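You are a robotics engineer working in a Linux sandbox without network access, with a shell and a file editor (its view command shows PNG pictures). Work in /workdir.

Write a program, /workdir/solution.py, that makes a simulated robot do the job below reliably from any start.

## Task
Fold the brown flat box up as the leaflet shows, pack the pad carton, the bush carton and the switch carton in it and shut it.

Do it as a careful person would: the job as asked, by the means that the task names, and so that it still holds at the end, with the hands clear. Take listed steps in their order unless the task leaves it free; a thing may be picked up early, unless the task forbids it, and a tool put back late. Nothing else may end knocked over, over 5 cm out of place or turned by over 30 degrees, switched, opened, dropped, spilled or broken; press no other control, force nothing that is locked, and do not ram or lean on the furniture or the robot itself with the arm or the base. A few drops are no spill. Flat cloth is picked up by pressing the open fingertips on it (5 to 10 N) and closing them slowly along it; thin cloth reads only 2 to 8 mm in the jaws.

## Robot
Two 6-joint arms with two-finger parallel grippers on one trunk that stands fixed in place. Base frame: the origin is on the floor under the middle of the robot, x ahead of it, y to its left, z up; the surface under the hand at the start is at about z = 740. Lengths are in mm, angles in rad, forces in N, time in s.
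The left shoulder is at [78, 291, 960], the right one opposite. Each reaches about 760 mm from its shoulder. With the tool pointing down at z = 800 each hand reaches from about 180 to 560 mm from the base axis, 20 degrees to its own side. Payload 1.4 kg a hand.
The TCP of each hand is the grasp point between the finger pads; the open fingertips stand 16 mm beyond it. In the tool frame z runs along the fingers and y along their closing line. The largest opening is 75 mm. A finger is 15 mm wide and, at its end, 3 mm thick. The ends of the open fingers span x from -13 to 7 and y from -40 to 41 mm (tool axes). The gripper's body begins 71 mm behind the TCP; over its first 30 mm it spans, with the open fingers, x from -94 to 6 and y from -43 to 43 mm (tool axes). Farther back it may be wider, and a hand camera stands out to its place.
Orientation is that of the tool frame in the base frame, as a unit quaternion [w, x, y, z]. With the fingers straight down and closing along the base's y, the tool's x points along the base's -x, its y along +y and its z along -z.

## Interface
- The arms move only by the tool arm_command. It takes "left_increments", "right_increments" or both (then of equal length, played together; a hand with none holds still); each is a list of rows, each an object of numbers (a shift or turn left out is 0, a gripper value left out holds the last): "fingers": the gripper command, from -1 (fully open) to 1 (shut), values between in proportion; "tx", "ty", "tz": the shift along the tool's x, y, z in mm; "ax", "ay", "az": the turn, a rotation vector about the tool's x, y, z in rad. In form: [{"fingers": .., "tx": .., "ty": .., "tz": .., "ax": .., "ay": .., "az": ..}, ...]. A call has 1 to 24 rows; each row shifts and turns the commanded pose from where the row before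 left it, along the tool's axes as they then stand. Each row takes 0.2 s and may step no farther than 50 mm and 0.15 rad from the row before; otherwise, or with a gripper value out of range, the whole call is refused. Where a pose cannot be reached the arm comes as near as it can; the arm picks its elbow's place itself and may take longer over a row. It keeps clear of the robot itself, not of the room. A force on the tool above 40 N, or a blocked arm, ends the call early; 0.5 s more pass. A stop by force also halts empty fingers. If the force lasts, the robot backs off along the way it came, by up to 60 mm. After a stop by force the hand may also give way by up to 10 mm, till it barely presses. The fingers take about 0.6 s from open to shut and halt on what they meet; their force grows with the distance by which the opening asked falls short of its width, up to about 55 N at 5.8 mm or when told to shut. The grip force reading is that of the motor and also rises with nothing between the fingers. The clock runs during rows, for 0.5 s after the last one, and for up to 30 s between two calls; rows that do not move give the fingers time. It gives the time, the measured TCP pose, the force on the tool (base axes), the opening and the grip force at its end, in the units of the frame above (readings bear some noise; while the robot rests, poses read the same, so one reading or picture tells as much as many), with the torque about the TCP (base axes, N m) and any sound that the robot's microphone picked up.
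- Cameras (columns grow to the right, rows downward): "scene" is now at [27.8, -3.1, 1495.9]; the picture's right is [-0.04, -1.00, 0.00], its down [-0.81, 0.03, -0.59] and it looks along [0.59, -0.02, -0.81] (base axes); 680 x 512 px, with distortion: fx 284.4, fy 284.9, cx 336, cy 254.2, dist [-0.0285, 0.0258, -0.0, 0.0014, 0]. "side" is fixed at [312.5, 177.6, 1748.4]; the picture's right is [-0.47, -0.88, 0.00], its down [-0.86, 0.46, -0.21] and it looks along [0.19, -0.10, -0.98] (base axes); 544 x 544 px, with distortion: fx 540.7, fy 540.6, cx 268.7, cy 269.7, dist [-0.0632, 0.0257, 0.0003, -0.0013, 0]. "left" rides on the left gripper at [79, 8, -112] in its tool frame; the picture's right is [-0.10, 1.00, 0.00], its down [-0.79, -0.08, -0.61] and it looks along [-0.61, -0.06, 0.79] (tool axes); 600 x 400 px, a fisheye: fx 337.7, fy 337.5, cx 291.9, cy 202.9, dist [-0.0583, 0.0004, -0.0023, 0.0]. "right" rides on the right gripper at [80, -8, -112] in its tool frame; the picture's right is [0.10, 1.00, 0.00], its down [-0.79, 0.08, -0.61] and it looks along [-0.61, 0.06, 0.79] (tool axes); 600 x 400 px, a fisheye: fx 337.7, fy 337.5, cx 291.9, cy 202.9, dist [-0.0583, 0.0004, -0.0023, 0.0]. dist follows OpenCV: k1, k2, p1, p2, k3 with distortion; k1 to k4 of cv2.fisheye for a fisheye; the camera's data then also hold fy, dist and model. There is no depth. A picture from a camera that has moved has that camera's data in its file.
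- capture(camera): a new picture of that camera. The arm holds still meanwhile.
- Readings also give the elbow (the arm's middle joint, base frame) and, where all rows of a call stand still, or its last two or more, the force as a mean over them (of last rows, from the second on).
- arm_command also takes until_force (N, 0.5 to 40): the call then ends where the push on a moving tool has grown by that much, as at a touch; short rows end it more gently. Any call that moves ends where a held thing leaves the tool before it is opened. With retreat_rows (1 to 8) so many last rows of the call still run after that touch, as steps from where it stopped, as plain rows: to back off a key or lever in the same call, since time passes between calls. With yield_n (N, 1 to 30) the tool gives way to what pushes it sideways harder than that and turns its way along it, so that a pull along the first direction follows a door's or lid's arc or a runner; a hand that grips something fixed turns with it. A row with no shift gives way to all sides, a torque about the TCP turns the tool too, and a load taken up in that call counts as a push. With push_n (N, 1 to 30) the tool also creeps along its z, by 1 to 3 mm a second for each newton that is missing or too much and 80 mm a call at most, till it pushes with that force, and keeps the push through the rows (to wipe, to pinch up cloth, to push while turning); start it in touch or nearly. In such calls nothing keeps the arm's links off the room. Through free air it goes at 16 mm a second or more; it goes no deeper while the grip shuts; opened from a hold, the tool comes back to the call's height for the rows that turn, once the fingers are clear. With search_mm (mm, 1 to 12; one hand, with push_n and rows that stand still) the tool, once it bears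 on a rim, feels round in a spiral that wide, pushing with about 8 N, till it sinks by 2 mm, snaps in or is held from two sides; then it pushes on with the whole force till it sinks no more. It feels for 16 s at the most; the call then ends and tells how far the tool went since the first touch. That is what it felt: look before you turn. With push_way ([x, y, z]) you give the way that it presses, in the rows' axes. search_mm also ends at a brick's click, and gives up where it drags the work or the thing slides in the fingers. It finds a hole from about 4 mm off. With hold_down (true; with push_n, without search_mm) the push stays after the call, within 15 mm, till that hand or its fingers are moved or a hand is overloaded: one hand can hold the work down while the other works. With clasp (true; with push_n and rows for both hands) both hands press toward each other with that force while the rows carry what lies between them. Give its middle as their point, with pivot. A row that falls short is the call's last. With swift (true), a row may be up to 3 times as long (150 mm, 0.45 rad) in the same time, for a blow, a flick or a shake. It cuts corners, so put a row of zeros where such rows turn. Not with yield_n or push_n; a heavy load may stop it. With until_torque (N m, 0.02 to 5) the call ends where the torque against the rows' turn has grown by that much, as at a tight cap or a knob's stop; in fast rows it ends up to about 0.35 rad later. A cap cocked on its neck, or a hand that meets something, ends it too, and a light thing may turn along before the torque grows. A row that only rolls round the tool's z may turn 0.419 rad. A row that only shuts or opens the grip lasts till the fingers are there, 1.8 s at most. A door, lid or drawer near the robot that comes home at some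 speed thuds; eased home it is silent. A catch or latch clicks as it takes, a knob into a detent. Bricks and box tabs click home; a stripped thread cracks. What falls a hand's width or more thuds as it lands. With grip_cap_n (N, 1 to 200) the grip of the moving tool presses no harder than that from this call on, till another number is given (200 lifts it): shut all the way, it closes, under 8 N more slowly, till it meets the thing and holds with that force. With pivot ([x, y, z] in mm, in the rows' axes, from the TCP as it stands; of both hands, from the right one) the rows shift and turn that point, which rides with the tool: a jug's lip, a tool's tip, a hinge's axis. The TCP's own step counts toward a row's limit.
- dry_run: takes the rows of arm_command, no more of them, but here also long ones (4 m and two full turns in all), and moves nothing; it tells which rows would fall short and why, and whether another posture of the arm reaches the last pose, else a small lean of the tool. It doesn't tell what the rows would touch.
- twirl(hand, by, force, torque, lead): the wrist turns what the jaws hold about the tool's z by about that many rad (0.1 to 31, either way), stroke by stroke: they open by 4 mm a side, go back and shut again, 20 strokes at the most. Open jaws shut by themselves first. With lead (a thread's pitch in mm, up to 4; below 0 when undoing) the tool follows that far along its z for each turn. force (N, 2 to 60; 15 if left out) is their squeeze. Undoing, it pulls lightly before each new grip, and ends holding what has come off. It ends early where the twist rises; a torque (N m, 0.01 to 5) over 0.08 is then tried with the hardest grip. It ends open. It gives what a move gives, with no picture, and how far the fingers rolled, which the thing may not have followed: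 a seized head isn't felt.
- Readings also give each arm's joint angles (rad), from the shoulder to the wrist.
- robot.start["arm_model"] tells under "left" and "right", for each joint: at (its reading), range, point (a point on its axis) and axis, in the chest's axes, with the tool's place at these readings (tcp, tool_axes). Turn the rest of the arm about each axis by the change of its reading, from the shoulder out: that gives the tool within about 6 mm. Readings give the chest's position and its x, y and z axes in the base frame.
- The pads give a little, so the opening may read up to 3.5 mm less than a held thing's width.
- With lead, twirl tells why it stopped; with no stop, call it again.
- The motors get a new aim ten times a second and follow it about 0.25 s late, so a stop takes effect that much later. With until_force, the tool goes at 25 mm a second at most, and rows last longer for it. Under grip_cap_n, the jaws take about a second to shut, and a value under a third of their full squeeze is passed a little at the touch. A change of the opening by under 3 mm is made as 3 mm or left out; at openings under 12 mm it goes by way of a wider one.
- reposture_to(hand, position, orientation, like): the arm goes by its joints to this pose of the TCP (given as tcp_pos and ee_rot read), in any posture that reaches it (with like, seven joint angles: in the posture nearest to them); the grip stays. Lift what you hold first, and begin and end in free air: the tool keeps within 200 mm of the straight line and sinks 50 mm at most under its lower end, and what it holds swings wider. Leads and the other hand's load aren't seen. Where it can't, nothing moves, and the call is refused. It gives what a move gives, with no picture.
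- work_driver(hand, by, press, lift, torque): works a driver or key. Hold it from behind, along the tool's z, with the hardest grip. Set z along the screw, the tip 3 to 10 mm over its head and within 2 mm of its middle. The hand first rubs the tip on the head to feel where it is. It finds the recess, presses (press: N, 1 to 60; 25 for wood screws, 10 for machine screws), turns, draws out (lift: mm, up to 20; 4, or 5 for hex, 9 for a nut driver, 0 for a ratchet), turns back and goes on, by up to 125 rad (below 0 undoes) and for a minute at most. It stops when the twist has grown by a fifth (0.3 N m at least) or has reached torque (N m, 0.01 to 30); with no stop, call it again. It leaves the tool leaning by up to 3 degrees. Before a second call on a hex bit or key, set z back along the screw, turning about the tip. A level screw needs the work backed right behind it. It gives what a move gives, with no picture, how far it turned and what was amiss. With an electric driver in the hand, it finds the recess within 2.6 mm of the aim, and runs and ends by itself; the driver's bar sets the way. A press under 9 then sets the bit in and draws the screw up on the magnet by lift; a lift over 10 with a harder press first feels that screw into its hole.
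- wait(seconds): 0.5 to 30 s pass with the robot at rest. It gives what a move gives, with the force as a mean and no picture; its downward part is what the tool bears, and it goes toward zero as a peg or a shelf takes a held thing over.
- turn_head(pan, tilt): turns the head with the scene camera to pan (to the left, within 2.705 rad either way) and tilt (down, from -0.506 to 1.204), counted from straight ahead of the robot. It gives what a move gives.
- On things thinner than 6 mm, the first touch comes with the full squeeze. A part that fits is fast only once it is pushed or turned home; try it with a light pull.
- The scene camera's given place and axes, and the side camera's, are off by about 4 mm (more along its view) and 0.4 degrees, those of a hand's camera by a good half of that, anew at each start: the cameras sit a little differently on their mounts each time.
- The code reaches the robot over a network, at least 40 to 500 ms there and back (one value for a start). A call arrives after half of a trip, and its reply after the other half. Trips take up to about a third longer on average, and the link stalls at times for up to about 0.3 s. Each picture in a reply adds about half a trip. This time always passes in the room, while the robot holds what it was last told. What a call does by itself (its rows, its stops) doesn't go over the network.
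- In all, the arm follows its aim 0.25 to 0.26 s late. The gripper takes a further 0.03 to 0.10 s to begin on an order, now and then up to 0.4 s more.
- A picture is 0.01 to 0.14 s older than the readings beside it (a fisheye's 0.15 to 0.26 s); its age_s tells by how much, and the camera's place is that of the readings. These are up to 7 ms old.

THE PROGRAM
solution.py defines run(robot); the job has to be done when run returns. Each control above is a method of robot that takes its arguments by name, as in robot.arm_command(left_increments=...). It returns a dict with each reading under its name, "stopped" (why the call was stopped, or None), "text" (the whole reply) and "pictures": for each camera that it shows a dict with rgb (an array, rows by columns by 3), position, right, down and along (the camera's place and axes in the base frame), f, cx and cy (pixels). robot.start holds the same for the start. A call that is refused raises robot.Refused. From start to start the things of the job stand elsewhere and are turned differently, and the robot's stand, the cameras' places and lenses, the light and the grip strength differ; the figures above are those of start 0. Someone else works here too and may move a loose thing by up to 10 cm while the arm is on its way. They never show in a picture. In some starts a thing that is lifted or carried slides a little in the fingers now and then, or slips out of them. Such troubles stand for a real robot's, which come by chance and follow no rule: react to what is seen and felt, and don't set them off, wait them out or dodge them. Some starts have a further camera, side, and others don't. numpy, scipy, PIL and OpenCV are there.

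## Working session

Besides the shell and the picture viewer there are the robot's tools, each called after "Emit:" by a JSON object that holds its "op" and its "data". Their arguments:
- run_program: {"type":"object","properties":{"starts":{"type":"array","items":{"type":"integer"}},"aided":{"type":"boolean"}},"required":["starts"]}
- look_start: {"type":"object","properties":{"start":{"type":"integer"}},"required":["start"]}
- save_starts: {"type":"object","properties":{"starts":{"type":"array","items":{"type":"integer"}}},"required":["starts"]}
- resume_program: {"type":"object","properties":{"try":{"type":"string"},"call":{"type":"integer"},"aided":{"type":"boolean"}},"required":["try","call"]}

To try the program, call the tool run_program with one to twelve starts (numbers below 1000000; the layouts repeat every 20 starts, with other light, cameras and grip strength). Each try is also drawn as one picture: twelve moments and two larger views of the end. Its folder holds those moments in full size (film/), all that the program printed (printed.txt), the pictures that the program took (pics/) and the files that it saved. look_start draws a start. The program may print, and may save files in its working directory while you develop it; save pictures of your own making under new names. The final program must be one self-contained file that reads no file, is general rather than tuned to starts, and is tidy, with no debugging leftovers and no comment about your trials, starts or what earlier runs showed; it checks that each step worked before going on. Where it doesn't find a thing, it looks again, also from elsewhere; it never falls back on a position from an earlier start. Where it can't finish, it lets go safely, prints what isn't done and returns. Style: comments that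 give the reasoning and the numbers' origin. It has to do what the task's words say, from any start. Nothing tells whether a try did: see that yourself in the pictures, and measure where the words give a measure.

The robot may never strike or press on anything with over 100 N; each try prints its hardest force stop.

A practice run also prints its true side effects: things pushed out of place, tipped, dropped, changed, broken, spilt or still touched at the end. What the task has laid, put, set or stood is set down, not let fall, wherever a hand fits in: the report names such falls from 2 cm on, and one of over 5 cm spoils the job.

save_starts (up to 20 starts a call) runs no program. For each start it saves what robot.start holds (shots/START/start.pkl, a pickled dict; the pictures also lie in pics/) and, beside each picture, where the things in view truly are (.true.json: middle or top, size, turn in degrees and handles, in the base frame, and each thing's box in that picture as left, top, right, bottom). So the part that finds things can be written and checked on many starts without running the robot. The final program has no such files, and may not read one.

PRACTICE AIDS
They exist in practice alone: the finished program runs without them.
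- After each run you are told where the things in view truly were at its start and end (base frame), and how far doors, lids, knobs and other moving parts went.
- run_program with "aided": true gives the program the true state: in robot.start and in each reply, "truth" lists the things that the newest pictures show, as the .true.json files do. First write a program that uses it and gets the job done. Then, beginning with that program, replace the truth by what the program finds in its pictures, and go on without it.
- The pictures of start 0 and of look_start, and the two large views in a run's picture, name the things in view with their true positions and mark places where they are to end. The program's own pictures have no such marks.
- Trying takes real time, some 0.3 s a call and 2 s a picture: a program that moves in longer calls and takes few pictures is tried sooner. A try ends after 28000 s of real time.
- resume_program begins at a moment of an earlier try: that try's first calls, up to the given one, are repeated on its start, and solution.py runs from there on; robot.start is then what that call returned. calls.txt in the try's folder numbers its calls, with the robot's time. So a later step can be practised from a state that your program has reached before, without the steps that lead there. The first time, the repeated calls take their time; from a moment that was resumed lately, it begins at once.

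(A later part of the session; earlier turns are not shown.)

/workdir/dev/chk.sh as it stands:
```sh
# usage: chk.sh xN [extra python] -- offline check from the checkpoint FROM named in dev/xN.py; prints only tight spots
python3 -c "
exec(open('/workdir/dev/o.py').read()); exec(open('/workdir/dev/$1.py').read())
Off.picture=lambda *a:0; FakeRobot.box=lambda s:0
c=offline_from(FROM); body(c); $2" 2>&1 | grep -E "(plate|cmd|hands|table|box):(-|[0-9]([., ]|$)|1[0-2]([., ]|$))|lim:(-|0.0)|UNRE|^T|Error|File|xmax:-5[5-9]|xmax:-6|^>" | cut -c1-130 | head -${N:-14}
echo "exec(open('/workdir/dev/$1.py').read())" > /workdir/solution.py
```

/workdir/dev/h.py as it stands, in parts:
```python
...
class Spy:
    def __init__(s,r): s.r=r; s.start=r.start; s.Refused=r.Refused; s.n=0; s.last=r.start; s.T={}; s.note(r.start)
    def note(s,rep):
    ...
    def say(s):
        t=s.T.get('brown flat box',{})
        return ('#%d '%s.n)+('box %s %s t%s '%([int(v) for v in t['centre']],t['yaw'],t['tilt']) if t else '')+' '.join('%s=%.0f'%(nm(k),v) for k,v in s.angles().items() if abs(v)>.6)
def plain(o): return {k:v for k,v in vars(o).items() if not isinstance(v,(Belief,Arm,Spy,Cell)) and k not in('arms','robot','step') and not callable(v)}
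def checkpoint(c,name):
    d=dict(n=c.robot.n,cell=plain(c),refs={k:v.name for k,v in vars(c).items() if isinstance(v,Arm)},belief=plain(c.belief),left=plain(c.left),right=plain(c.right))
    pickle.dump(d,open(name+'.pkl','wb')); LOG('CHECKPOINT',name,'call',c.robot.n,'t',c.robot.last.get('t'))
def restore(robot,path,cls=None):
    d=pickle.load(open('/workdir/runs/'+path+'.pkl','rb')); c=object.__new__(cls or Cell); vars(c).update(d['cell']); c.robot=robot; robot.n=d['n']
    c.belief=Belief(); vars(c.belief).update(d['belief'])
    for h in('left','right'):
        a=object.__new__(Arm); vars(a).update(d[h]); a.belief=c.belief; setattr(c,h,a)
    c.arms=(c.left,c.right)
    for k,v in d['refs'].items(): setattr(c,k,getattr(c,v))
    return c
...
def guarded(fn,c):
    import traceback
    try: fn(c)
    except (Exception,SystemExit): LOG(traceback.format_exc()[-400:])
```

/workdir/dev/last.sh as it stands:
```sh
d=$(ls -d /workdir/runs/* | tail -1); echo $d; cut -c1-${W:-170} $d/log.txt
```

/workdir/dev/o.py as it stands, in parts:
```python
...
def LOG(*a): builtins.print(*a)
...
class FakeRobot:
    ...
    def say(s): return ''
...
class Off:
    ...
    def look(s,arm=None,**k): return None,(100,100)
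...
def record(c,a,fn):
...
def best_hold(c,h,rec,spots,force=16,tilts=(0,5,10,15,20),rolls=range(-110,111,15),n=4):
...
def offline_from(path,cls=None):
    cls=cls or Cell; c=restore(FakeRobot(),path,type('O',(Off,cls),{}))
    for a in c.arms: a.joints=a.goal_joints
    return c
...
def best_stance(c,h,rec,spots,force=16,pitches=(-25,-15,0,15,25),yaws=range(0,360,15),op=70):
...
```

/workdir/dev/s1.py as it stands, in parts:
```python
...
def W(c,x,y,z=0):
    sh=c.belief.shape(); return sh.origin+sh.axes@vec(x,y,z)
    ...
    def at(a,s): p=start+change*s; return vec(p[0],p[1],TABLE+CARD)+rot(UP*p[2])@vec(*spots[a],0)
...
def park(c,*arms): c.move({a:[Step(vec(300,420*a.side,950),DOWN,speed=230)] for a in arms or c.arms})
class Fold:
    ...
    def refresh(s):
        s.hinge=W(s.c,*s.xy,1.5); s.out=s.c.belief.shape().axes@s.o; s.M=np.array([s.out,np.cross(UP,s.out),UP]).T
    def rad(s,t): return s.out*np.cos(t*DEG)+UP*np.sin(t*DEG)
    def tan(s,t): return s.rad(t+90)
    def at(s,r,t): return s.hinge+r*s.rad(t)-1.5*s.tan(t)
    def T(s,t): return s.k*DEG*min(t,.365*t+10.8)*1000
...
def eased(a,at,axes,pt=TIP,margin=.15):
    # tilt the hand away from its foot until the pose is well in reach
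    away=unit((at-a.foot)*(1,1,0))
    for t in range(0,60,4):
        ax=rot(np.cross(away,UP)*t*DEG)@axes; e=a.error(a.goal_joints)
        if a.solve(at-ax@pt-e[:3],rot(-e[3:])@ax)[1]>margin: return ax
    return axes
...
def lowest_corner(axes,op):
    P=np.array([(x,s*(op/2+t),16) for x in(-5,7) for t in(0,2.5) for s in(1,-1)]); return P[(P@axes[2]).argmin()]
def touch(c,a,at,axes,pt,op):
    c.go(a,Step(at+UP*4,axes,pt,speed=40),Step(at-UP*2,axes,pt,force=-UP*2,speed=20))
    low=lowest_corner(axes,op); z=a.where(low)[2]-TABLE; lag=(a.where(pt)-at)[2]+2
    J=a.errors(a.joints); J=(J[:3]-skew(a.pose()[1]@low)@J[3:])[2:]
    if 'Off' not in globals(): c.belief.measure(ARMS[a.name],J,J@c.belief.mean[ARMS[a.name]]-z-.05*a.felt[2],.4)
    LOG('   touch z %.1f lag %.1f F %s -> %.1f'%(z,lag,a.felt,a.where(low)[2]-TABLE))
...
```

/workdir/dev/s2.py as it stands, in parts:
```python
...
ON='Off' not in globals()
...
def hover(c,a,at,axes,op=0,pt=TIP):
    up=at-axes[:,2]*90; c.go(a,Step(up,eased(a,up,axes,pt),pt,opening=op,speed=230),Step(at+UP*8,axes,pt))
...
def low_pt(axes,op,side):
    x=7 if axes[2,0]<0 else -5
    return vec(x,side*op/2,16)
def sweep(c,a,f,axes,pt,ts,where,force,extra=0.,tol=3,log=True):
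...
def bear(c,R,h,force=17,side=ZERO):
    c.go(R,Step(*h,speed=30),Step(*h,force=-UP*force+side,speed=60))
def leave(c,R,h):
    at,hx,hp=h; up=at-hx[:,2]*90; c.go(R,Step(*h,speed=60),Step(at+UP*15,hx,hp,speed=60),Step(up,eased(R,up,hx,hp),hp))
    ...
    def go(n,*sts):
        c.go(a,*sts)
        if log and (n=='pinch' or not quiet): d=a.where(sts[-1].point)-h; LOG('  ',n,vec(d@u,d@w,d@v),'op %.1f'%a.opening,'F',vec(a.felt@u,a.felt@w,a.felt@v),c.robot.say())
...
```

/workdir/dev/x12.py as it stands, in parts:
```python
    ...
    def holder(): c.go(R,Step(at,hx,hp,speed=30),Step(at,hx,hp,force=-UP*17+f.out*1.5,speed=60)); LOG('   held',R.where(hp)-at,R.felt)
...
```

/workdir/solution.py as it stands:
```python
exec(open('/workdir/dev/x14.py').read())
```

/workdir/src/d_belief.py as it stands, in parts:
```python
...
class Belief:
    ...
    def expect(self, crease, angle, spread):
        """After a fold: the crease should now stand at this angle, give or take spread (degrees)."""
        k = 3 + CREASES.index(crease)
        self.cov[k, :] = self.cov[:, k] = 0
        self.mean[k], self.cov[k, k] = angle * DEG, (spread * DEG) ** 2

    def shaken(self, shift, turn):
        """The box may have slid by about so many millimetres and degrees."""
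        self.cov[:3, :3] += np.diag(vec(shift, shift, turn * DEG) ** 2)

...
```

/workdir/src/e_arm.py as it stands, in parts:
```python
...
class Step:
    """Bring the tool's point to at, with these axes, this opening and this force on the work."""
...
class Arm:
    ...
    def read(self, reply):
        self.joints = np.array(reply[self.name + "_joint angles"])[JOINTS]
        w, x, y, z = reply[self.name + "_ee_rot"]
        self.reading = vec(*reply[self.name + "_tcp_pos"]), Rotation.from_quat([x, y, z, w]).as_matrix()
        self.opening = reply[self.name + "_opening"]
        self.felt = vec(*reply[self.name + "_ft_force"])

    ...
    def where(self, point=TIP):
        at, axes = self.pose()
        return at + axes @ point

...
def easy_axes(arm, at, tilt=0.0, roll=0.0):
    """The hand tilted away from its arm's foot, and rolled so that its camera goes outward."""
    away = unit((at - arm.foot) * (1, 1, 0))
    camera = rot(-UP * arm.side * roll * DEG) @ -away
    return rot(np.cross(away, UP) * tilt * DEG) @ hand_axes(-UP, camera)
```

```bash
cd /workdir && cat >> dev/s2.py <<'E'
def flick(c,L,f,axes,op,r,H,ts,holder,rest,log=True):
    pt=low_pt(axes,op,np.sign(axes[:,1]@f.out))
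    if abs(axes[2,0])<.05: pt[0]=1
    dz=((pt-lowest_corner(axes,op))@axes[2])*UP; e=f.at(r,0)+f.out*6; up=e+UP*70
    c.go(L,Step(up,eased(L,up,axes,pt),pt,op,speed=230),Step(e+UP*12,axes,pt)); c.belief.shaken(3,1); c.look(L); f.refresh(); e=f.at(r,0)+dz
    touch(c,L,e+f.out*5,axes,pt,op); holder()
    c.go(L,Step(e,axes,pt,force=-f.out*min(H+1,5)-UP*3,speed=20),Step(e-UP*2,axes,pt,force=-f.out*min(H,4)-UP*5,speed=20),Step(e,axes,pt,force=-f.out*H-UP*2,speed=20)); f.say(L,pt,'H')
    top=ts[-1]; sweep(c,L,f,axes,pt,ts,lambda t:f.at(r,t),lambda t:-f.rad(t)*H+f.tan(t)*f.T(t)/r,1.,log=log)
    c.go(L,*[Step(f.at(r,t),axes,pt,force=-f.rad(t)*h+f.tan(t)*f.T(top)/r*(t-rest)/(top-rest),speed=200) for t,h in (((top+rest)/2,H*.7),(rest,H*.3))],Step(f.at(r+8,rest),axes,pt,speed=60)); f.say(L,pt,'down')
    return pt
def roll(c,L,f,cam,log=True):
    s=32
    def S(tf,b,lean,op,F,s=s,speed=100):
        axes=f.axes(lean,cam); n=f.tan(tf+b)
        return Step(f.hinge+51*f.rad(tf)+7.3*f.rad(tf+b/2)+s*f.rad(tf+b)-n*(3.5 if b<60 else 1.5),axes,vec(0,-np.sign(axes[:,1]@f.out)*op/2,15),op,F*n,speed),n
    st=S(0,0,45,4,0,62)[0]; st.at=f.hinge+f.out*122+UP*5; up=Step(st.at+UP*30,st.axes,st.point,4,speed=150); c.go(L,up,st); f.say(L,st.point,'ramp')
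    st.at=f.hinge+f.out*112+UP*2.5; st.speed=40; s2=S(0,0,45,4,0)[0]; s2.at=f.hinge+f.out*92+UP*3; s2.speed=60; c.go(L,st,s2); f.say(L,st.point,'under')
    x=0
    for p in((20,8,45,4,1),(45,15,42,4,1.5),(70,22,38,45,1.8),(90,28,35,52,2),(91,60,30,52,2.8),(90,90,25,47,3.3),(90,120,12,41,0),(90,150,5,29,0),(90,170,0,18,0)):
        st,n=S(*p)
        if p[1]>90: st.force=-UP*(4*n@-UP+1)
        c.go(L,st); e=st.at-L.where(st.point)
        if log: LOG('  ',p[:2],'lag %.1f'%(e@n),-e@f.M,'op %.1f'%L.opening,'F',L.felt@f.M,c.robot.say())
    st,n=S(90,180,0,8,0); st.force=-UP*1; c.go(L,st); LOG('op',L.opening,c.robot.say())
    st.opening=0; c.go(L,st,st,st,grip_cap_n=25); LOG('op',L.opening,c.robot.say())
    st,n=S(90,180,0,8,0); st.opening=30; st.point=TIP; st.at=f.hinge-f.out*3.6+UP*18; c.go(L,st,st); LOG('op',L.opening,c.robot.say())
    st.at=st.at+UP*70; c.go(L,st); LOG(c.robot.say())
E
cat > /tmp/q.py <<'E'
exec(open('/workdir/dev/o.py').read()); exec(open('/workdir/dev/s2.py').read())
Off.verbose=False
c=offline_from('046_start13/ears'); L,R=c.arms; P=LOG; LOG=lambda *a:0
f=Fold(c,0,-71.5,(0,-1),.3); cam=vec(-1,0,0)
rec=record(c,L,lambda:(flick(c,L,f,f.axes(6,cam),50,106,4,(6,14,25),lambda:0,6),roll(c,L,f,cam))); LOG=P
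best_stance(c,R,rec,[(0,y) for y in(0,25,50)],12,pitches=(-20,-10,0,10,20),op=40)
best_hold(c,R,rec,[(0,y) for y in(0,25)],12,tilts=(0,8,16,24))
E
python3 /tmp/q.py
```

```text
(0, 0) [(-14, 135, 20, [-14, 7, 152]), (-16, 150, 20, [-6, -16, 152]), (-17, 150, 10, [-12, -17, 129])]
(0, 25) [(9, 150, 20, [9, 10, 153]), (3, 150, 10, [3, 5, 129]), (1, 135, 20, [1, 22, 152])]
(0, 50) [(29, 150, 20, [29, 35, 153]), (24, 150, 10, [24, 24, 130]), (22, 135, 20, [22, 44, 153])]
((0, 0), [(1, 24, 100, [1, 18, 64]), (1, 24, -65, [1, 35, 50])])
((0, 25), [(25, 24, -65, [25, 60, 49]), (21, 24, 100, [21, 30, 62])])
```

```bash
cd /workdir && cat > dev/x15.py <<'E'
exec(open('/workdir/dev/s2.py').read())
def body(c):
    L,R=c.arms; cam=vec(-1,0,0)
    at=W(c,0,30,3); hx=easy_axes(R,at,22,-62); h=at,hx,TIP; hover(c,R,at,hx)
    f=Fold(c,0,-71.5,(0,-1),.3)
    flick(c,L,f,f.axes(6,cam),50,106,4,(5,12,19,26),lambda:bear(c,R,h,14),6)
    if ON: checkpoint(c,'ff')
    roll(c,L,f,cam); leave(c,R,h)
    for k in('front','top','inner'): c.belief.expect(k,90,2)
    if ON: park(c); c.look(); checkpoint(c,'front'); LOG(c.robot.say())
FROM='046_start13/ears'
def run(robot):
    c=restore(Spy(robot),FROM); guarded(body,c)
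E
sed -i "s/' '.join('%s=%.0f'%(nm(k),v) for k,v in s.angles().items() if abs(v)>.6)/' '.join('%s=%.0f'%(nm(k),v) for k,v in s.angles().items() if abs(v-s.told.get(k,0))>1.5 and not s.told.update({k:v}))/; s/s.T={}; s.note/s.T={}; s.told={}; s.note/" dev/h.py
N=30 sh dev/chk.sh x15
```

```text
   0 hover box:12.1,mid-,e-+
   3 bear lead:-80,r box:8.2,mid-,e-+
   25 leave hands:42.7,body,body cmd:44 box:8.2,mid-,e-+
```

Emit:
{"op": "resume_program", "data": {"try": "046_start13", "call": 174, "aided": true}}

```text
start 13: the program ran to its end; ended at 294 s after 13 calls; force stops 1, the hardest at 40 N; side effects: kit box is still touched; picture: runs/047_start13/film.png
truly, at the start (base frame, mm): brown flat box middle [374.0, 34.0, 741.0], turned 172.0 degrees; pad carton middle [377.0, 341.0, 748.0], turned -11.0 degrees; brown flat box inside top [374.0, 32.0, 743.0], turned 172.0 degrees; bush carton middle [601.0, -307.0, 750.0], turned 54.0 degrees; switch carton middle [410.0, -372.0, 751.0], turned -56.0 degrees; brown flat box lid flap middle [335.0, -240.0, 741.0], turned to 0.0 degrees (shut 90.0, open 0.0); brown flat box lid middle [348.0, -153.0, 741.0], turned to -0.0 degrees (shut 90.0, open 0.0); brown flat box right side middle [248.0, 52.0, 741.0], turned to 0.0 degrees (shut 90.0, open 0.0); brown flat box right lid wing middle [232.0, -140.0, 741.0], turned to 0.0 degrees (shut 90.0, open 0.0); brown flat box right front ear middle [262.0, 148.0, 741.0], turned to -0.0 degrees (shut 90.0, open 0.0); brown flat box left lid wing middle [462.0, -173.0, 741.0], turned to 0.0 degrees (shut 90.0, open 0.0); brown flat box right back ear middle [235.0, -44.0, 741.0], turned to 0.0 degrees (shut 90.0, open 0.0); brown flat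 box back wall middle [360.0, -62.0, 741.0], turned to -0.0 degrees (shut 90.0, open 0.0); brown flat box front wall middle [388.0, 130.0, 741.0], turned to -0.0 degrees (shut 90.0, open 0.0); brown flat box wall top middle [392.0, 159.0, 741.0], turned to -0.0 degrees (shut 90.0, open 0.0); brown flat box inner wall middle [396.0, 187.0, 741.0], turned to -0.0 degrees (shut 90.0, open 0.0)
truly, at the end (base frame, mm): brown flat box middle [380.0, 31.0, 742.0], turned 180.0 degrees; pad carton middle [377.0, 341.0, 748.0], turned -11.0 degrees; brown flat box inside top [380.0, 29.0, 743.0], turned 180.0 degrees; bush carton middle [601.0, -307.0, 750.0], turned 54.0 degrees; switch carton middle [410.0, -372.0, 751.0], turned -56.0 degrees; brown flat box inner wall middle [381.0, 185.0, 744.0], turned to 0.9 degrees (shut 90.0, open 0.0); brown flat box back wall middle [379.0, -67.0, 742.0], turned to -0.0 degrees (shut 90.0, open 0.0); brown flat box wall top middle [381.0, 157.0, 742.0], turned to 0.8 degrees (shut 90.0, open 0.0); brown flat box right back ear middle [301.0, -42.0, 772.0], turned to 79.5 degrees (shut 90.0, open 0.0); brown flat box left back ear middle [456.0, -43.0, 770.0], turned to 80.5 degrees (shut 90.0, open 0.0); brown flat box front wall middle [381.0, 128.0, 742.0], turned to 0.9 degrees (shut 90.0, open 0.0); brown flat box right side middle [273.0, 31.0, 767.0], turned to 78.8 degrees (shut 90.0, open 0.0); brown flat box left side middle [484.0, 30.0, 767.0], turned to 83.3 degrees (shut 90.0, open 0.0); brown flat box right front ear middle [302.0, 104.0, 772.0], turned to 81.0 degrees (shut 90.0, open 0.0); brown flat box left front ear middle [456.0, 103.0, 770.0], turned to 81.2 degrees (shut 90.0, open 0.0); brown flat box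 lid middle [379.0, -159.0, 742.0], turned to -0.0 degrees (shut 90.0, open 0.0)
truly, parts that move: brown flat box lid flap turns from 90 (shut) to 0 (open) degrees: 0 at the start, -0.1 to 0 on the way, 0 at the end; brown flat box lid turns from 90 (shut) to 0 (open) degrees: -0 at the start, -0.4 to 0.7 on the way, -0 at the end; brown flat box right side turns from 90 (shut) to 0 (open) degrees: 0 at the start, 0 to 85.6 on the way, 78.8 at the end; brown flat box right lid wing turns from 90 (shut) to 0 (open) degrees: 0 at the start, 0 to 0.3 on the way, 0.2 at the end; brown flat box right front ear turns from 90 (shut) to 0 (open) degrees: -0 at the start, -0.6 to 157.5 on the way, 81 at the end; brown flat box left lid wing turns from 90 (shut) to 0 (open) degrees: 0 at the start, 0 to 0.2 on the way, 0.2 at the end; brown flat box right back ear turns from 90 (shut) to 0 (open) degrees: 0 at the start, -0.8 to 156.9 on the way, 79.5 at the end; brown flat box back wall turns from 90 (shut) to 0 (open) degrees: -0 at the start, -1 to 0.9 on the way, -0 at the end
```

```bash
cd /workdir && sh dev/last.sh
```

```text
/workdir/runs/047_start13
   touch z -0.1 lag 1.9 F [-2.   0.8  5.7] -> -0.2
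   H [105.8   2.9  -0.8] F [ 4.3  0.1 -0.3] #180 box [379, 29, 741] 180.0 t0 s+=79 s-=83 e++=80 e+-=81 e-+=81 e--=81
   t 5 x 1.0 lag 1.9 rad 0.1 side -2.7 #181 box [379, 29, 741] 180.0 t0 front=3
   t 12 x 1.8 lag -0.7 rad -0.3 side -2.8 #182 box [379, 29, 741] 180.0 t0 front=8 top=5 inner=4
   t 19 x 1.5 lag 0.5 rad -0.7 side -3.0 #183 box [379, 29, 741] 180.0 t0 front=11 top=8 inner=7
   t 26 x 1.7 lag 0.3 rad -1.3 side -2.7 #184 box [379, 29, 741] 180.0 t0 front=15 top=11 inner=10
   down [111.9   2.1  10.7] F [ 0.3 -1.9 -1. ] #185 box [379, 29, 741] 180.0 t0 front=1 top=1 inner=1
CHECKPOINT ff call 185 t 289.8
   ramp [122.7   2.1   5. ] F [-0.6  1.9  3.3] #186 box [379, 29, 741] 180.0 t0 
   ! 187 stopped in row 4 (left hand): the force on the tool passed its limit at 40 N (the readings are from after the stop); the commanded pose is now the measured one
orkdir/src/g_cell.py", line 56, in go
    self.move({arm: steps}, **options)
    ~~~~~~~~~^^^^^^^^^^^^^^^^^^^^^^^^^
  File "/workdir/src/g_cell.py", line 49, in move
    raise Trouble(reply["stopped"] or "out of reach")
<run_path>.Trouble: stopped in row 4 (left hand): the force on the tool passed its limit at 40 N (the readings are from after the stop); the commanded pose is now the mea
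```

```bash
cd /workdir && python3 - <<'E'
s=open('dev/s2.py').read()
a=s.index("    st=S(0,0,45,4,0,62)[0]"); b=s.index("        st,n=S(*p)")
s=s[:a]+'''    st=S(0,0,36,4,0,62)[0]; st.at=f.hinge+f.out*120+UP*6; up=Step(st.at+UP*30,st.axes,st.point,4,speed=150); c.go(L,up,st); f.say(L,st.point,'ramp')
    st.at=f.hinge+f.out*94+UP*6.5; st.speed=60; c.go(L,st); f.say(L,st.point,'under')
    for p in((15,30,36,4,1.5),(42,32,36,4,1.8),(68,34,34,40,2),(88,38,32,52,2.3),(91,65,30,52,3.6),(90,90,25,47,4),(90,120,12,41,0),(90,150,5,29,0),(90,170,0,18,0)):
'''+s[b:]
open('dev/s2.py','w').write(s)
s=open('dev/x15.py').read()
s=s.replace("flick(c,L,f,f.axes(6,cam),50,106,4,(5,12,19,26),lambda:bear(c,R,h,14),6)","g=Fold(c,0,-126,(0,-1),.25); flick(c,L,g,f.axes(6,cam),40,51.5,6.5,(10,25,40,54,66),lambda:bear(c,R,h,16),20); f.refresh()")
open('dev/x15.py','w').write(s)
E
N=30 sh dev/chk.sh x15
```

```text
   0 hover box:12.1,mid-,e-+
   3 bear lead:-89,r box:8.2,mid-,e-+
   26 leave hands:42.7,body,body cmd:44 box:8.2,mid-,e-+
```

Emit:
{"op": "resume_program", "data": {"try": "046_start13", "call": 174, "aided": true}}

```text
start 13: the program ran to its end; ended at 322 s after 33 calls; force stops 0; side effects: none; picture: runs/048_start13/film.png
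truly, at the start (base frame, mm): brown flat box middle [374.0, 34.0, 741.0], turned 172.0 degrees; pad carton middle [377.0, 341.0, 748.0], turned -11.0 degrees; brown flat box inside top [374.0, 32.0, 743.0], turned 172.0 degrees; bush carton middle [601.0, -307.0, 750.0], turned 54.0 degrees; switch carton middle [410.0, -372.0, 751.0], turned -56.0 degrees; brown flat box lid flap middle [335.0, -240.0, 741.0], turned to 0.0 degrees (shut 90.0, open 0.0); brown flat box lid middle [348.0, -153.0, 741.0], turned to -0.0 degrees (shut 90.0, open 0.0); brown flat box right side middle [248.0, 52.0, 741.0], turned to 0.0 degrees (shut 90.0, open 0.0); brown flat box right lid wing middle [232.0, -140.0, 741.0], turned to 0.0 degrees (shut 90.0, open 0.0); brown flat box right front ear middle [262.0, 148.0, 741.0], turned to -0.0 degrees (shut 90.0, open 0.0); brown flat box left lid wing middle [462.0, -173.0, 741.0], turned to 0.0 degrees (shut 90.0, open 0.0); brown flat box right back ear middle [235.0, -44.0, 741.0], turned to 0.0 degrees (shut 90.0, open 0.0); brown flat box back wall middle [360.0, -62.0, 741.0], turned to -0.0 degrees (shut 90.0, open 0.0); brown flat box front wall middle [388.0, 130.0, 741.0], turned to -0.0 degrees (shut 90.0, open 0.0); brown flat box wall top middle [392.0, 159.0, 741.0], turned to -0.0 degrees (shut 90.0, open 0.0); brown flat box inner wall middle [396.0, 187.0, 741.0], turned to -0.0 degrees (shut 90.0, open 0.0)
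truly, at the end (base frame, mm): brown flat box middle [379.0, 29.0, 742.0], turned 180.0 degrees; pad carton middle [377.0, 341.0, 748.0], turned -11.0 degrees; brown flat box inside top [379.0, 28.0, 743.0], turned 180.0 degrees; bush carton middle [601.0, -307.0, 750.0], turned 54.0 degrees; switch carton middle [410.0, -372.0, 751.0], turned -56.0 degrees; brown flat box lid flap middle [377.0, -247.0, 742.0], turned to 0.0 degrees (shut 90.0, open 0.0); brown flat box inner wall middle [380.0, 145.0, 783.0], turned to 2.9 degrees (shut 90.0, open 0.0); brown flat box right lid wing middle [262.0, -162.0, 742.0], turned to 0.2 degrees (shut 90.0, open 0.0); brown flat box wall top middle [380.0, 150.0, 755.0], turned to 87.3 degrees (shut 90.0, open 0.0); brown flat box lid middle [378.0, -160.0, 742.0], turned to -0.0 degrees (shut 90.0, open 0.0); brown flat box right front ear middle [301.0, 102.0, 773.0], turned to 81.3 degrees (shut 90.0, open 0.0); brown flat box front wall middle [380.0, 126.0, 747.0], turned to 11.7 degrees (shut 90.0, open 0.0); brown flat box left lid wing middle [494.0, -164.0, 742.0], turned to 0.2 degrees (shut 90.0, open 0.0); brown flat box left front ear middle [456.0, 101.0, 771.0], turned to 81.4 degrees (shut 90.0, open 0.0); brown flat box right back ear middle [299.0, -44.0, 772.0], turned to 79.5 degrees (shut 90.0, open 0.0); brown flat box back wall middle [378.0, -68.0, 742.0], turned to -0.0 degrees (shut 90.0, open 0.0)
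truly, parts that move: brown flat box lid flap turns from 90 (shut) to 0 (open) degrees: 0 at the start, 0 to 0 on the way, 0 at the end; brown flat box lid turns from 90 (shut) to 0 (open) degrees: -0 at the start, -0.1 to 0.1 on the way, -0 at the end; brown flat box right side turns from 90 (shut) to 0 (open) degrees: 0 at the start, 0 to 79.4 on the way, 77.6 at the end; brown flat box right lid wing turns from 90 (shut) to 0 (open) degrees: 0 at the start, 0 to 0.2 on the way, 0.2 at the end; brown flat box right front ear turns from 90 (shut) to 0 (open) degrees: -0 at the start, -0 to 98.3 on the way, 81.3 at the end; brown flat box left lid wing turns from 90 (shut) to 0 (open) degrees: 0 at the start, 0 to 0.2 on the way, 0.2 at the end; brown flat box right back ear turns from 90 (shut) to 0 (open) degrees: 0 at the start, 0 to 79.5 on the way, 79.5 at the end; brown flat box back wall turns from 90 (shut) to 0 (open) degrees: -0 at the start, -0 to 0.1 on the way, -0 at the end
```

```bash
cd /workdir && sh dev/last.sh
```

```text
/workdir/runs/048_start13
   touch z -0.1 lag 1.9 F [-1.4  0.6  6.2] -> -0.2
   H [50.8  2.9 -0.7] F [ 7.8  1.1 -0.6] #180 box [379, 29, 741] 180.0 t0 s+=79 s-=83 e++=80 e+-=81 e-+=81 e--=81
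   t 10 x 1.0 lag 2.9 rad -0.4 side -2.9 #181 box [379, 29, 741] 180.0 t0 front=2
   t 25 x 2.1 lag 0.2 rad 1.6 side -3.0 #182 box [379, 29, 741] 180.0 t0 front=6 top=6 inner=6
   t 40 x 2.2 lag 4.4 rad 2.7 side -3.1 #183 box [379, 29, 741] 180.0 t0 top=10 inner=10
   t 54 x 3.2 lag 7.5 rad 3.5 side -3.2 #184 box [379, 29, 741] 180.0 t0 top=17 inner=15
   t 54 x 4.5 lag -2.0 rad 1.3 side -3.0 #185 box [379, 29, 741] 180.0 t0 front=-0 top=40
   t 66 x 4.1 lag -11.3 rad 1.7 side -2.8 #186 box [379, 29, 741] 180.0 t0 top=62
   down [56.1  4.7 19.5] F [-1.6  0.2 -0.8] #187 box [379, 29, 741] 180.0 t0 top=24 inner=0
CHECKPOINT ff call 187 t 291.6
   ! 188 stopped in row 5 (left hand): the held thing left the tool; the commanded pose is now the measured one
   ramp [120.4   0.6   6.2] F [1.3 1.5 1.7] #190 box [380, 30, 741] 180.0 t0 top=26
   under [94.6  1.1  4.9] F [ 0.2 -1.6 -0.5] #191 box [380, 30, 741] 180.0 t0 
   (15, 30) lag 0.0 [-2.   4.  -2.1] op 3.9 F [ 0.1  0.3 -3.2] #192 box [380, 30, 741] 180.0 t0 front=8 top=42 inner=4
   (42, 32) lag 1.5 [ 0.6  2.1 -3.2] op 3.9 F [ 1.2 -1.  -3.8] #193 box [380, 30, 741] 180.0 t0 front=24 top=55 inner=7
   (68, 34) lag 1.0 [ 1.4  1.5 -1.8] op 39.8 F [ 2.3 -1.1 -1.2] #194 box [380, 30, 741] 180.0 t0 front=25
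   (88, 38) lag 2.9 [ 4.5  1.2 -1.3] op 52.1 F [3.4 2.1 2.4] #195 box [380, 30, 741] 180.0 t0 top=77 inner=11
   (91, 65) lag 0.5 [ 7.1  0.6 -2.6] op 52.1 F [4.4 1.4 3.9] #196 box [380, 30, 741] 180.0 t0 front=22 top=110 e+-=87 e--=83
   (90, 90) lag -7.7 [11.7  0.7 -7.7] op 47.0 F [2.2 0.4 4. ] #197 box [380, 30, 741] 180.0 t0 front=12 top=128 e+-=90 e--=90
   (90, 120) lag -11.3 [11.7  0.6 -6.3] op 41.2 F [2.3 0.7 4.9] #198 box [380, 30, 741] 180.0 t0 front=10 top=135 e+-=92 e--=93
   (90, 150) lag -9.6 [10.5  0.6 -1. ] op 29.1 F [3.4 1.5 3.8] #199 box [380, 30, 741] 180.0 t0 top=142 e+-=96 e--=97
   (90, 170) lag -9.2 [9.7 1.1 2.2] op 18.5 F [3.9 0.9 3. ] #200 box [380, 30, 741] 180.0 t0 top=144 e+-=98 e--=100
op 10.4 #201 box [380, 30, 741] 180.0 t0 front=5 top=145 e+-=94 e--=94
op 7.6 #202 box [380, 30, 741] 180.0 t0 front=-0 inner=8 e+-=91 e--=91
op 29.7 #203 box [380, 30, 741] 180.0 t0 top=148
#204 box [380, 30, 741] 180.0 t0 front=12 top=88 inner=3 e+-=81 e--=81
CHECKPOINT front call 207 t None
#207 box [379, 29, 742] 180.0 t0 
```

```bash
cd /workdir && python3 - <<'E'
s=open('dev/s2.py').read()
a=s.index("def roll(")
s=s[:a]+'''def roll(c,L,f,cam,log=True):
    def S(u,z,lean,op,Fu=0,Fz=0,speed=100):
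        axes=f.axes(lean,cam); return Step(f.hinge+u*f.out+z*UP,axes,vec(0,-np.sign(axes[:,1]@f.out)*op/2,15),op,Fu*f.out+Fz*UP,speed)
    def go(*sts,**k):
        c.go(L,*sts,**k); e=L.where(sts[-1].point)-sts[-1].at
        if log: LOG('  ',((sts[-1].at-f.hinge)@f.M)[::2],'err',e@f.M,'op %.1f'%L.opening,'F',L.felt@f.M,c.robot.say())
    go(S(100,65,10,40),S(125,50,36,4,speed=150),S(122,6.5,36,4))
    go(S(94,7,36,4,speed=60),S(64,18,36,4,-1,1.5))
    go(S(38,29,36,4,-2,2.5))
    go(S(20,40,36,4,-3,1.5),S(2,43,36,4,-3.7,0))
    go(S(0,58,36,4,-3,0),S(-14,68,36,20,-2,-.5))
    go(S(-32,66,30,42,-1.5,-2.5))
    go(S(-37,55,24,44,0,-4))
    go(S(-35,40,14,39,0,-4.5))
    go(S(-25,27,6,28,0,-3))
    go(S(-15,22,0,17,0,-2))
    go(S(-8.8,21,0,10,0,-1))
    st=S(-8.8,21,0,10,0,-1); st.opening=0; go(st,st,st,grip_cap_n=25)
    st=S(-18.6,21,0,30); go(st,st)
    go(S(-18.6,90,0,30))
'''
open('dev/s2.py','w').write(s)
s=open('dev/x15.py').read()
s=s.replace("; hover(c,R,at,hx)\n","\n").replace("    g=Fold","    #g=Fold").replace("    if ON: checkpoint(c,'ff')\n","    R.step=Step(*h,force=-UP*16)\n").replace("046_start13/ears","048_start13/ff")
open('dev/x15.py','w').write(s)
E
N=30 sh dev/chk.sh x15
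```

```text
   14 leave hands:43.5,body,body cmd:45 box:8.0,tail-,e-+
```

Emit:
{"op": "resume_program", "data": {"try": "048_start13", "call": 187, "aided": true}}

```text
start 13: the program ran to its end; ended at 318 s after 19 calls; force stops 0; side effects: none; picture: runs/049_start13/film.png
truly, at the start (base frame, mm): brown flat box middle [374.0, 34.0, 741.0], turned 172.0 degrees; pad carton middle [377.0, 341.0, 748.0], turned -11.0 degrees; brown flat box inside top [374.0, 32.0, 743.0], turned 172.0 degrees; bush carton middle [601.0, -307.0, 750.0], turned 54.0 degrees; switch carton middle [410.0, -372.0, 751.0], turned -56.0 degrees; brown flat box lid flap middle [335.0, -240.0, 741.0], turned to 0.0 degrees (shut 90.0, open 0.0); brown flat box lid middle [348.0, -153.0, 741.0], turned to -0.0 degrees (shut 90.0, open 0.0); brown flat box right side middle [248.0, 52.0, 741.0], turned to 0.0 degrees (shut 90.0, open 0.0); brown flat box right lid wing middle [232.0, -140.0, 741.0], turned to 0.0 degrees (shut 90.0, open 0.0); brown flat box right front ear middle [262.0, 148.0, 741.0], turned to -0.0 degrees (shut 90.0, open 0.0); brown flat box left lid wing middle [462.0, -173.0, 741.0], turned to 0.0 degrees (shut 90.0, open 0.0); brown flat box right back ear middle [235.0, -44.0, 741.0], turned to 0.0 degrees (shut 90.0, open 0.0); brown flat box back wall middle [360.0, -62.0, 741.0], turned to -0.0 degrees (shut 90.0, open 0.0); brown flat box front wall middle [388.0, 130.0, 741.0], turned to -0.0 degrees (shut 90.0, open 0.0); brown flat box wall top middle [392.0, 159.0, 741.0], turned to -0.0 degrees (shut 90.0, open 0.0); brown flat box inner wall middle [396.0, 187.0, 741.0], turned to -0.0 degrees (shut 90.0, open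 0.0)
truly, at the end (base frame, mm): brown flat box middle [378.0, 21.0, 741.0], turned 180.0 degrees; pad carton middle [377.0, 341.0, 748.0], turned -11.0 degrees; brown flat box inside top [378.0, 19.0, 743.0], turned 180.0 degrees; bush carton middle [601.0, -307.0, 750.0], turned 54.0 degrees; switch carton middle [410.0, -372.0, 751.0], turned -56.0 degrees; brown flat box lid flap middle [378.0, -256.0, 742.0], turned to 0.0 degrees (shut 90.0, open 0.0); brown flat box inner wall middle [378.0, 136.0, 798.0], turned to 2.9 degrees (shut 90.0, open 0.0); brown flat box right lid wing middle [261.0, -171.0, 742.0], turned to 0.2 degrees (shut 90.0, open 0.0); brown flat box wall top middle [378.0, 137.0, 769.0], turned to 61.9 degrees (shut 90.0, open 0.0); brown flat box lid middle [378.0, -168.0, 742.0], turned to -0.0 degrees (shut 90.0, open 0.0); brown flat box front wall middle [378.0, 115.0, 754.0], turned to 28.4 degrees (shut 90.0, open 0.0); brown flat box right front ear middle [300.0, 94.0, 772.0], turned to 81.1 degrees (shut 90.0, open 0.0); brown flat box left lid wing middle [494.0, -172.0, 742.0], turned to 0.2 degrees (shut 90.0, open 0.0); brown flat box left front ear middle [454.0, 93.0, 771.0], turned to 81.3 degrees (shut 90.0, open 0.0); brown flat box right back ear middle [299.0, -52.0, 772.0], turned to 79.4 degrees (shut 90.0, open 0.0); brown flat box back wall middle [378.0, -76.0, 742.0], turned to 0.0 degrees (shut 90.0, open 0.0)
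truly, parts that move: brown flat box lid flap turns from 90 (shut) to 0 (open) degrees: 0 at the start, 0 to 0 on the way, 0 at the end; brown flat box lid turns from 90 (shut) to 0 (open) degrees: -0 at the start, -0.1 to 0.1 on the way, -0 at the end; brown flat box right side turns from 90 (shut) to 0 (open) degrees: 0 at the start, 0 to 79.6 on the way, 78.8 at the end; brown flat box right lid wing turns from 90 (shut) to 0 (open) degrees: 0 at the start, 0 to 0.2 on the way, 0.2 at the end; brown flat box right front ear turns from 90 (shut) to 0 (open) degrees: -0 at the start, -0 to 92.7 on the way, 81.1 at the end; brown flat box left lid wing turns from 90 (shut) to 0 (open) degrees: 0 at the start, 0 to 0.2 on the way, 0.2 at the end; brown flat box right back ear turns from 90 (shut) to 0 (open) degrees: 0 at the start, 0 to 79.5 on the way, 79.4 at the end; brown flat box back wall turns from 90 (shut) to 0 (open) degrees: -0 at the start, -0.1 to 0.1 on the way, 0 at the end
```

```bash
cd /workdir && sh dev/last.sh
```

```text
/workdir/runs/049_start13
   [122.    6.5] err [ 0.9 -0.2 -0.9] op 3.9 F [-0.   1.8  1.6] #188 box [379, 29, 741] 180.0 t0 top=24 s+=79 s-=83 e++=80 e+-=81 e-+=80 e--=81
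   [64. 18.] err [ 0.8  0.8 -0.1] op 3.9 F [ 2.8 -2.9 -1.3] #189 box [379, 29, 741] 180.0 t0 front=4 top=52 inner=7
   [38. 29.] err [10.1  0.7  0.6] op 3.4 F [ 8.1 -1.4 -0.9] #190 box [379, 29, 741] 180.0 t0 front=12 top=80 inner=9
   [ 2. 43.] err [22.3  0.8 -2.2] op 4.5 F [13.8  1.4  6. ] #191 box [379, 29, 741] 180.0 t0 front=35 top=109 inner=5 e+-=93 e--=87
   [-14.  68.] err [ 7.6  0.5 -2.3] op 20.7 F [ 3.1 -1.   2.4] #192 box [379, 29, 741] 180.0 t0 front=63 top=84 e+-=84 e--=84
   [-32.  66.] err [ 9.5 -0.1  5.1] op 41.7 F [ 6.8  1.7 10.6] #193 box [379, 29, 741] 180.0 t0 front=58 top=91
   [-37.  55.] err [26.3 -0.4 -5.5] op 45.1 F [7.  1.8 5.6] #194 box [379, 28, 741] 180.0 t0 front=29 top=107 e+-=81 e--=81
   [-35.  40.] err [ 34.3  -0.3 -10.4] op 39.5 F [6.8 1.6 4.5] #195 box [379, 28, 741] 180.0 t0 front=14 top=111
   ! 196 stopped in row 2 (left hand): the held thing left the tool; the commanded pose is now the measured one
   [-25.  27.] err [35.2  1.3 -3.5] op 28.3 F [8.8 0.9 5.9] #198 box [379, 22, 741] 180.0 t0 front=21 top=73 inner=3
   [-15.  22.] err [35.6  1.6  0.8] op 17.9 F [9.8 2.2 3.8] #199 box [379, 22, 741] 180.0 t0 top=78
   [-8.8 21. ] err [37.   1.3  1.5] op 10.6 F [ 6.6 -2.3  4.4] #200 box [379, 22, 741] 180.0 t0 top=81
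   [-8.8 21. ] err [40.7  1.5  1.1] op 2.5 F [ 7.1 -3.3  4.1] #201 box [379, 22, 741] 180.0 t0 inner=-1
   [-18.6  21. ] err [27.9  1.6 -1.5] op 31.1 F [ 5.5 -0.3  2. ] #202 box [379, 22, 741] 180.0 t0 top=76 inner=1
   [-18.6  90. ] err [ 3.4 -1.1 -3. ] op 30.5 F [-0.6 -1.1 -1.3] #203 box [379, 22, 741] 180.0 t0 front=28 top=63 inner=3
CHECKPOINT front call 206 t None
#206 box [378, 21, 741] 180.0 t0 
```

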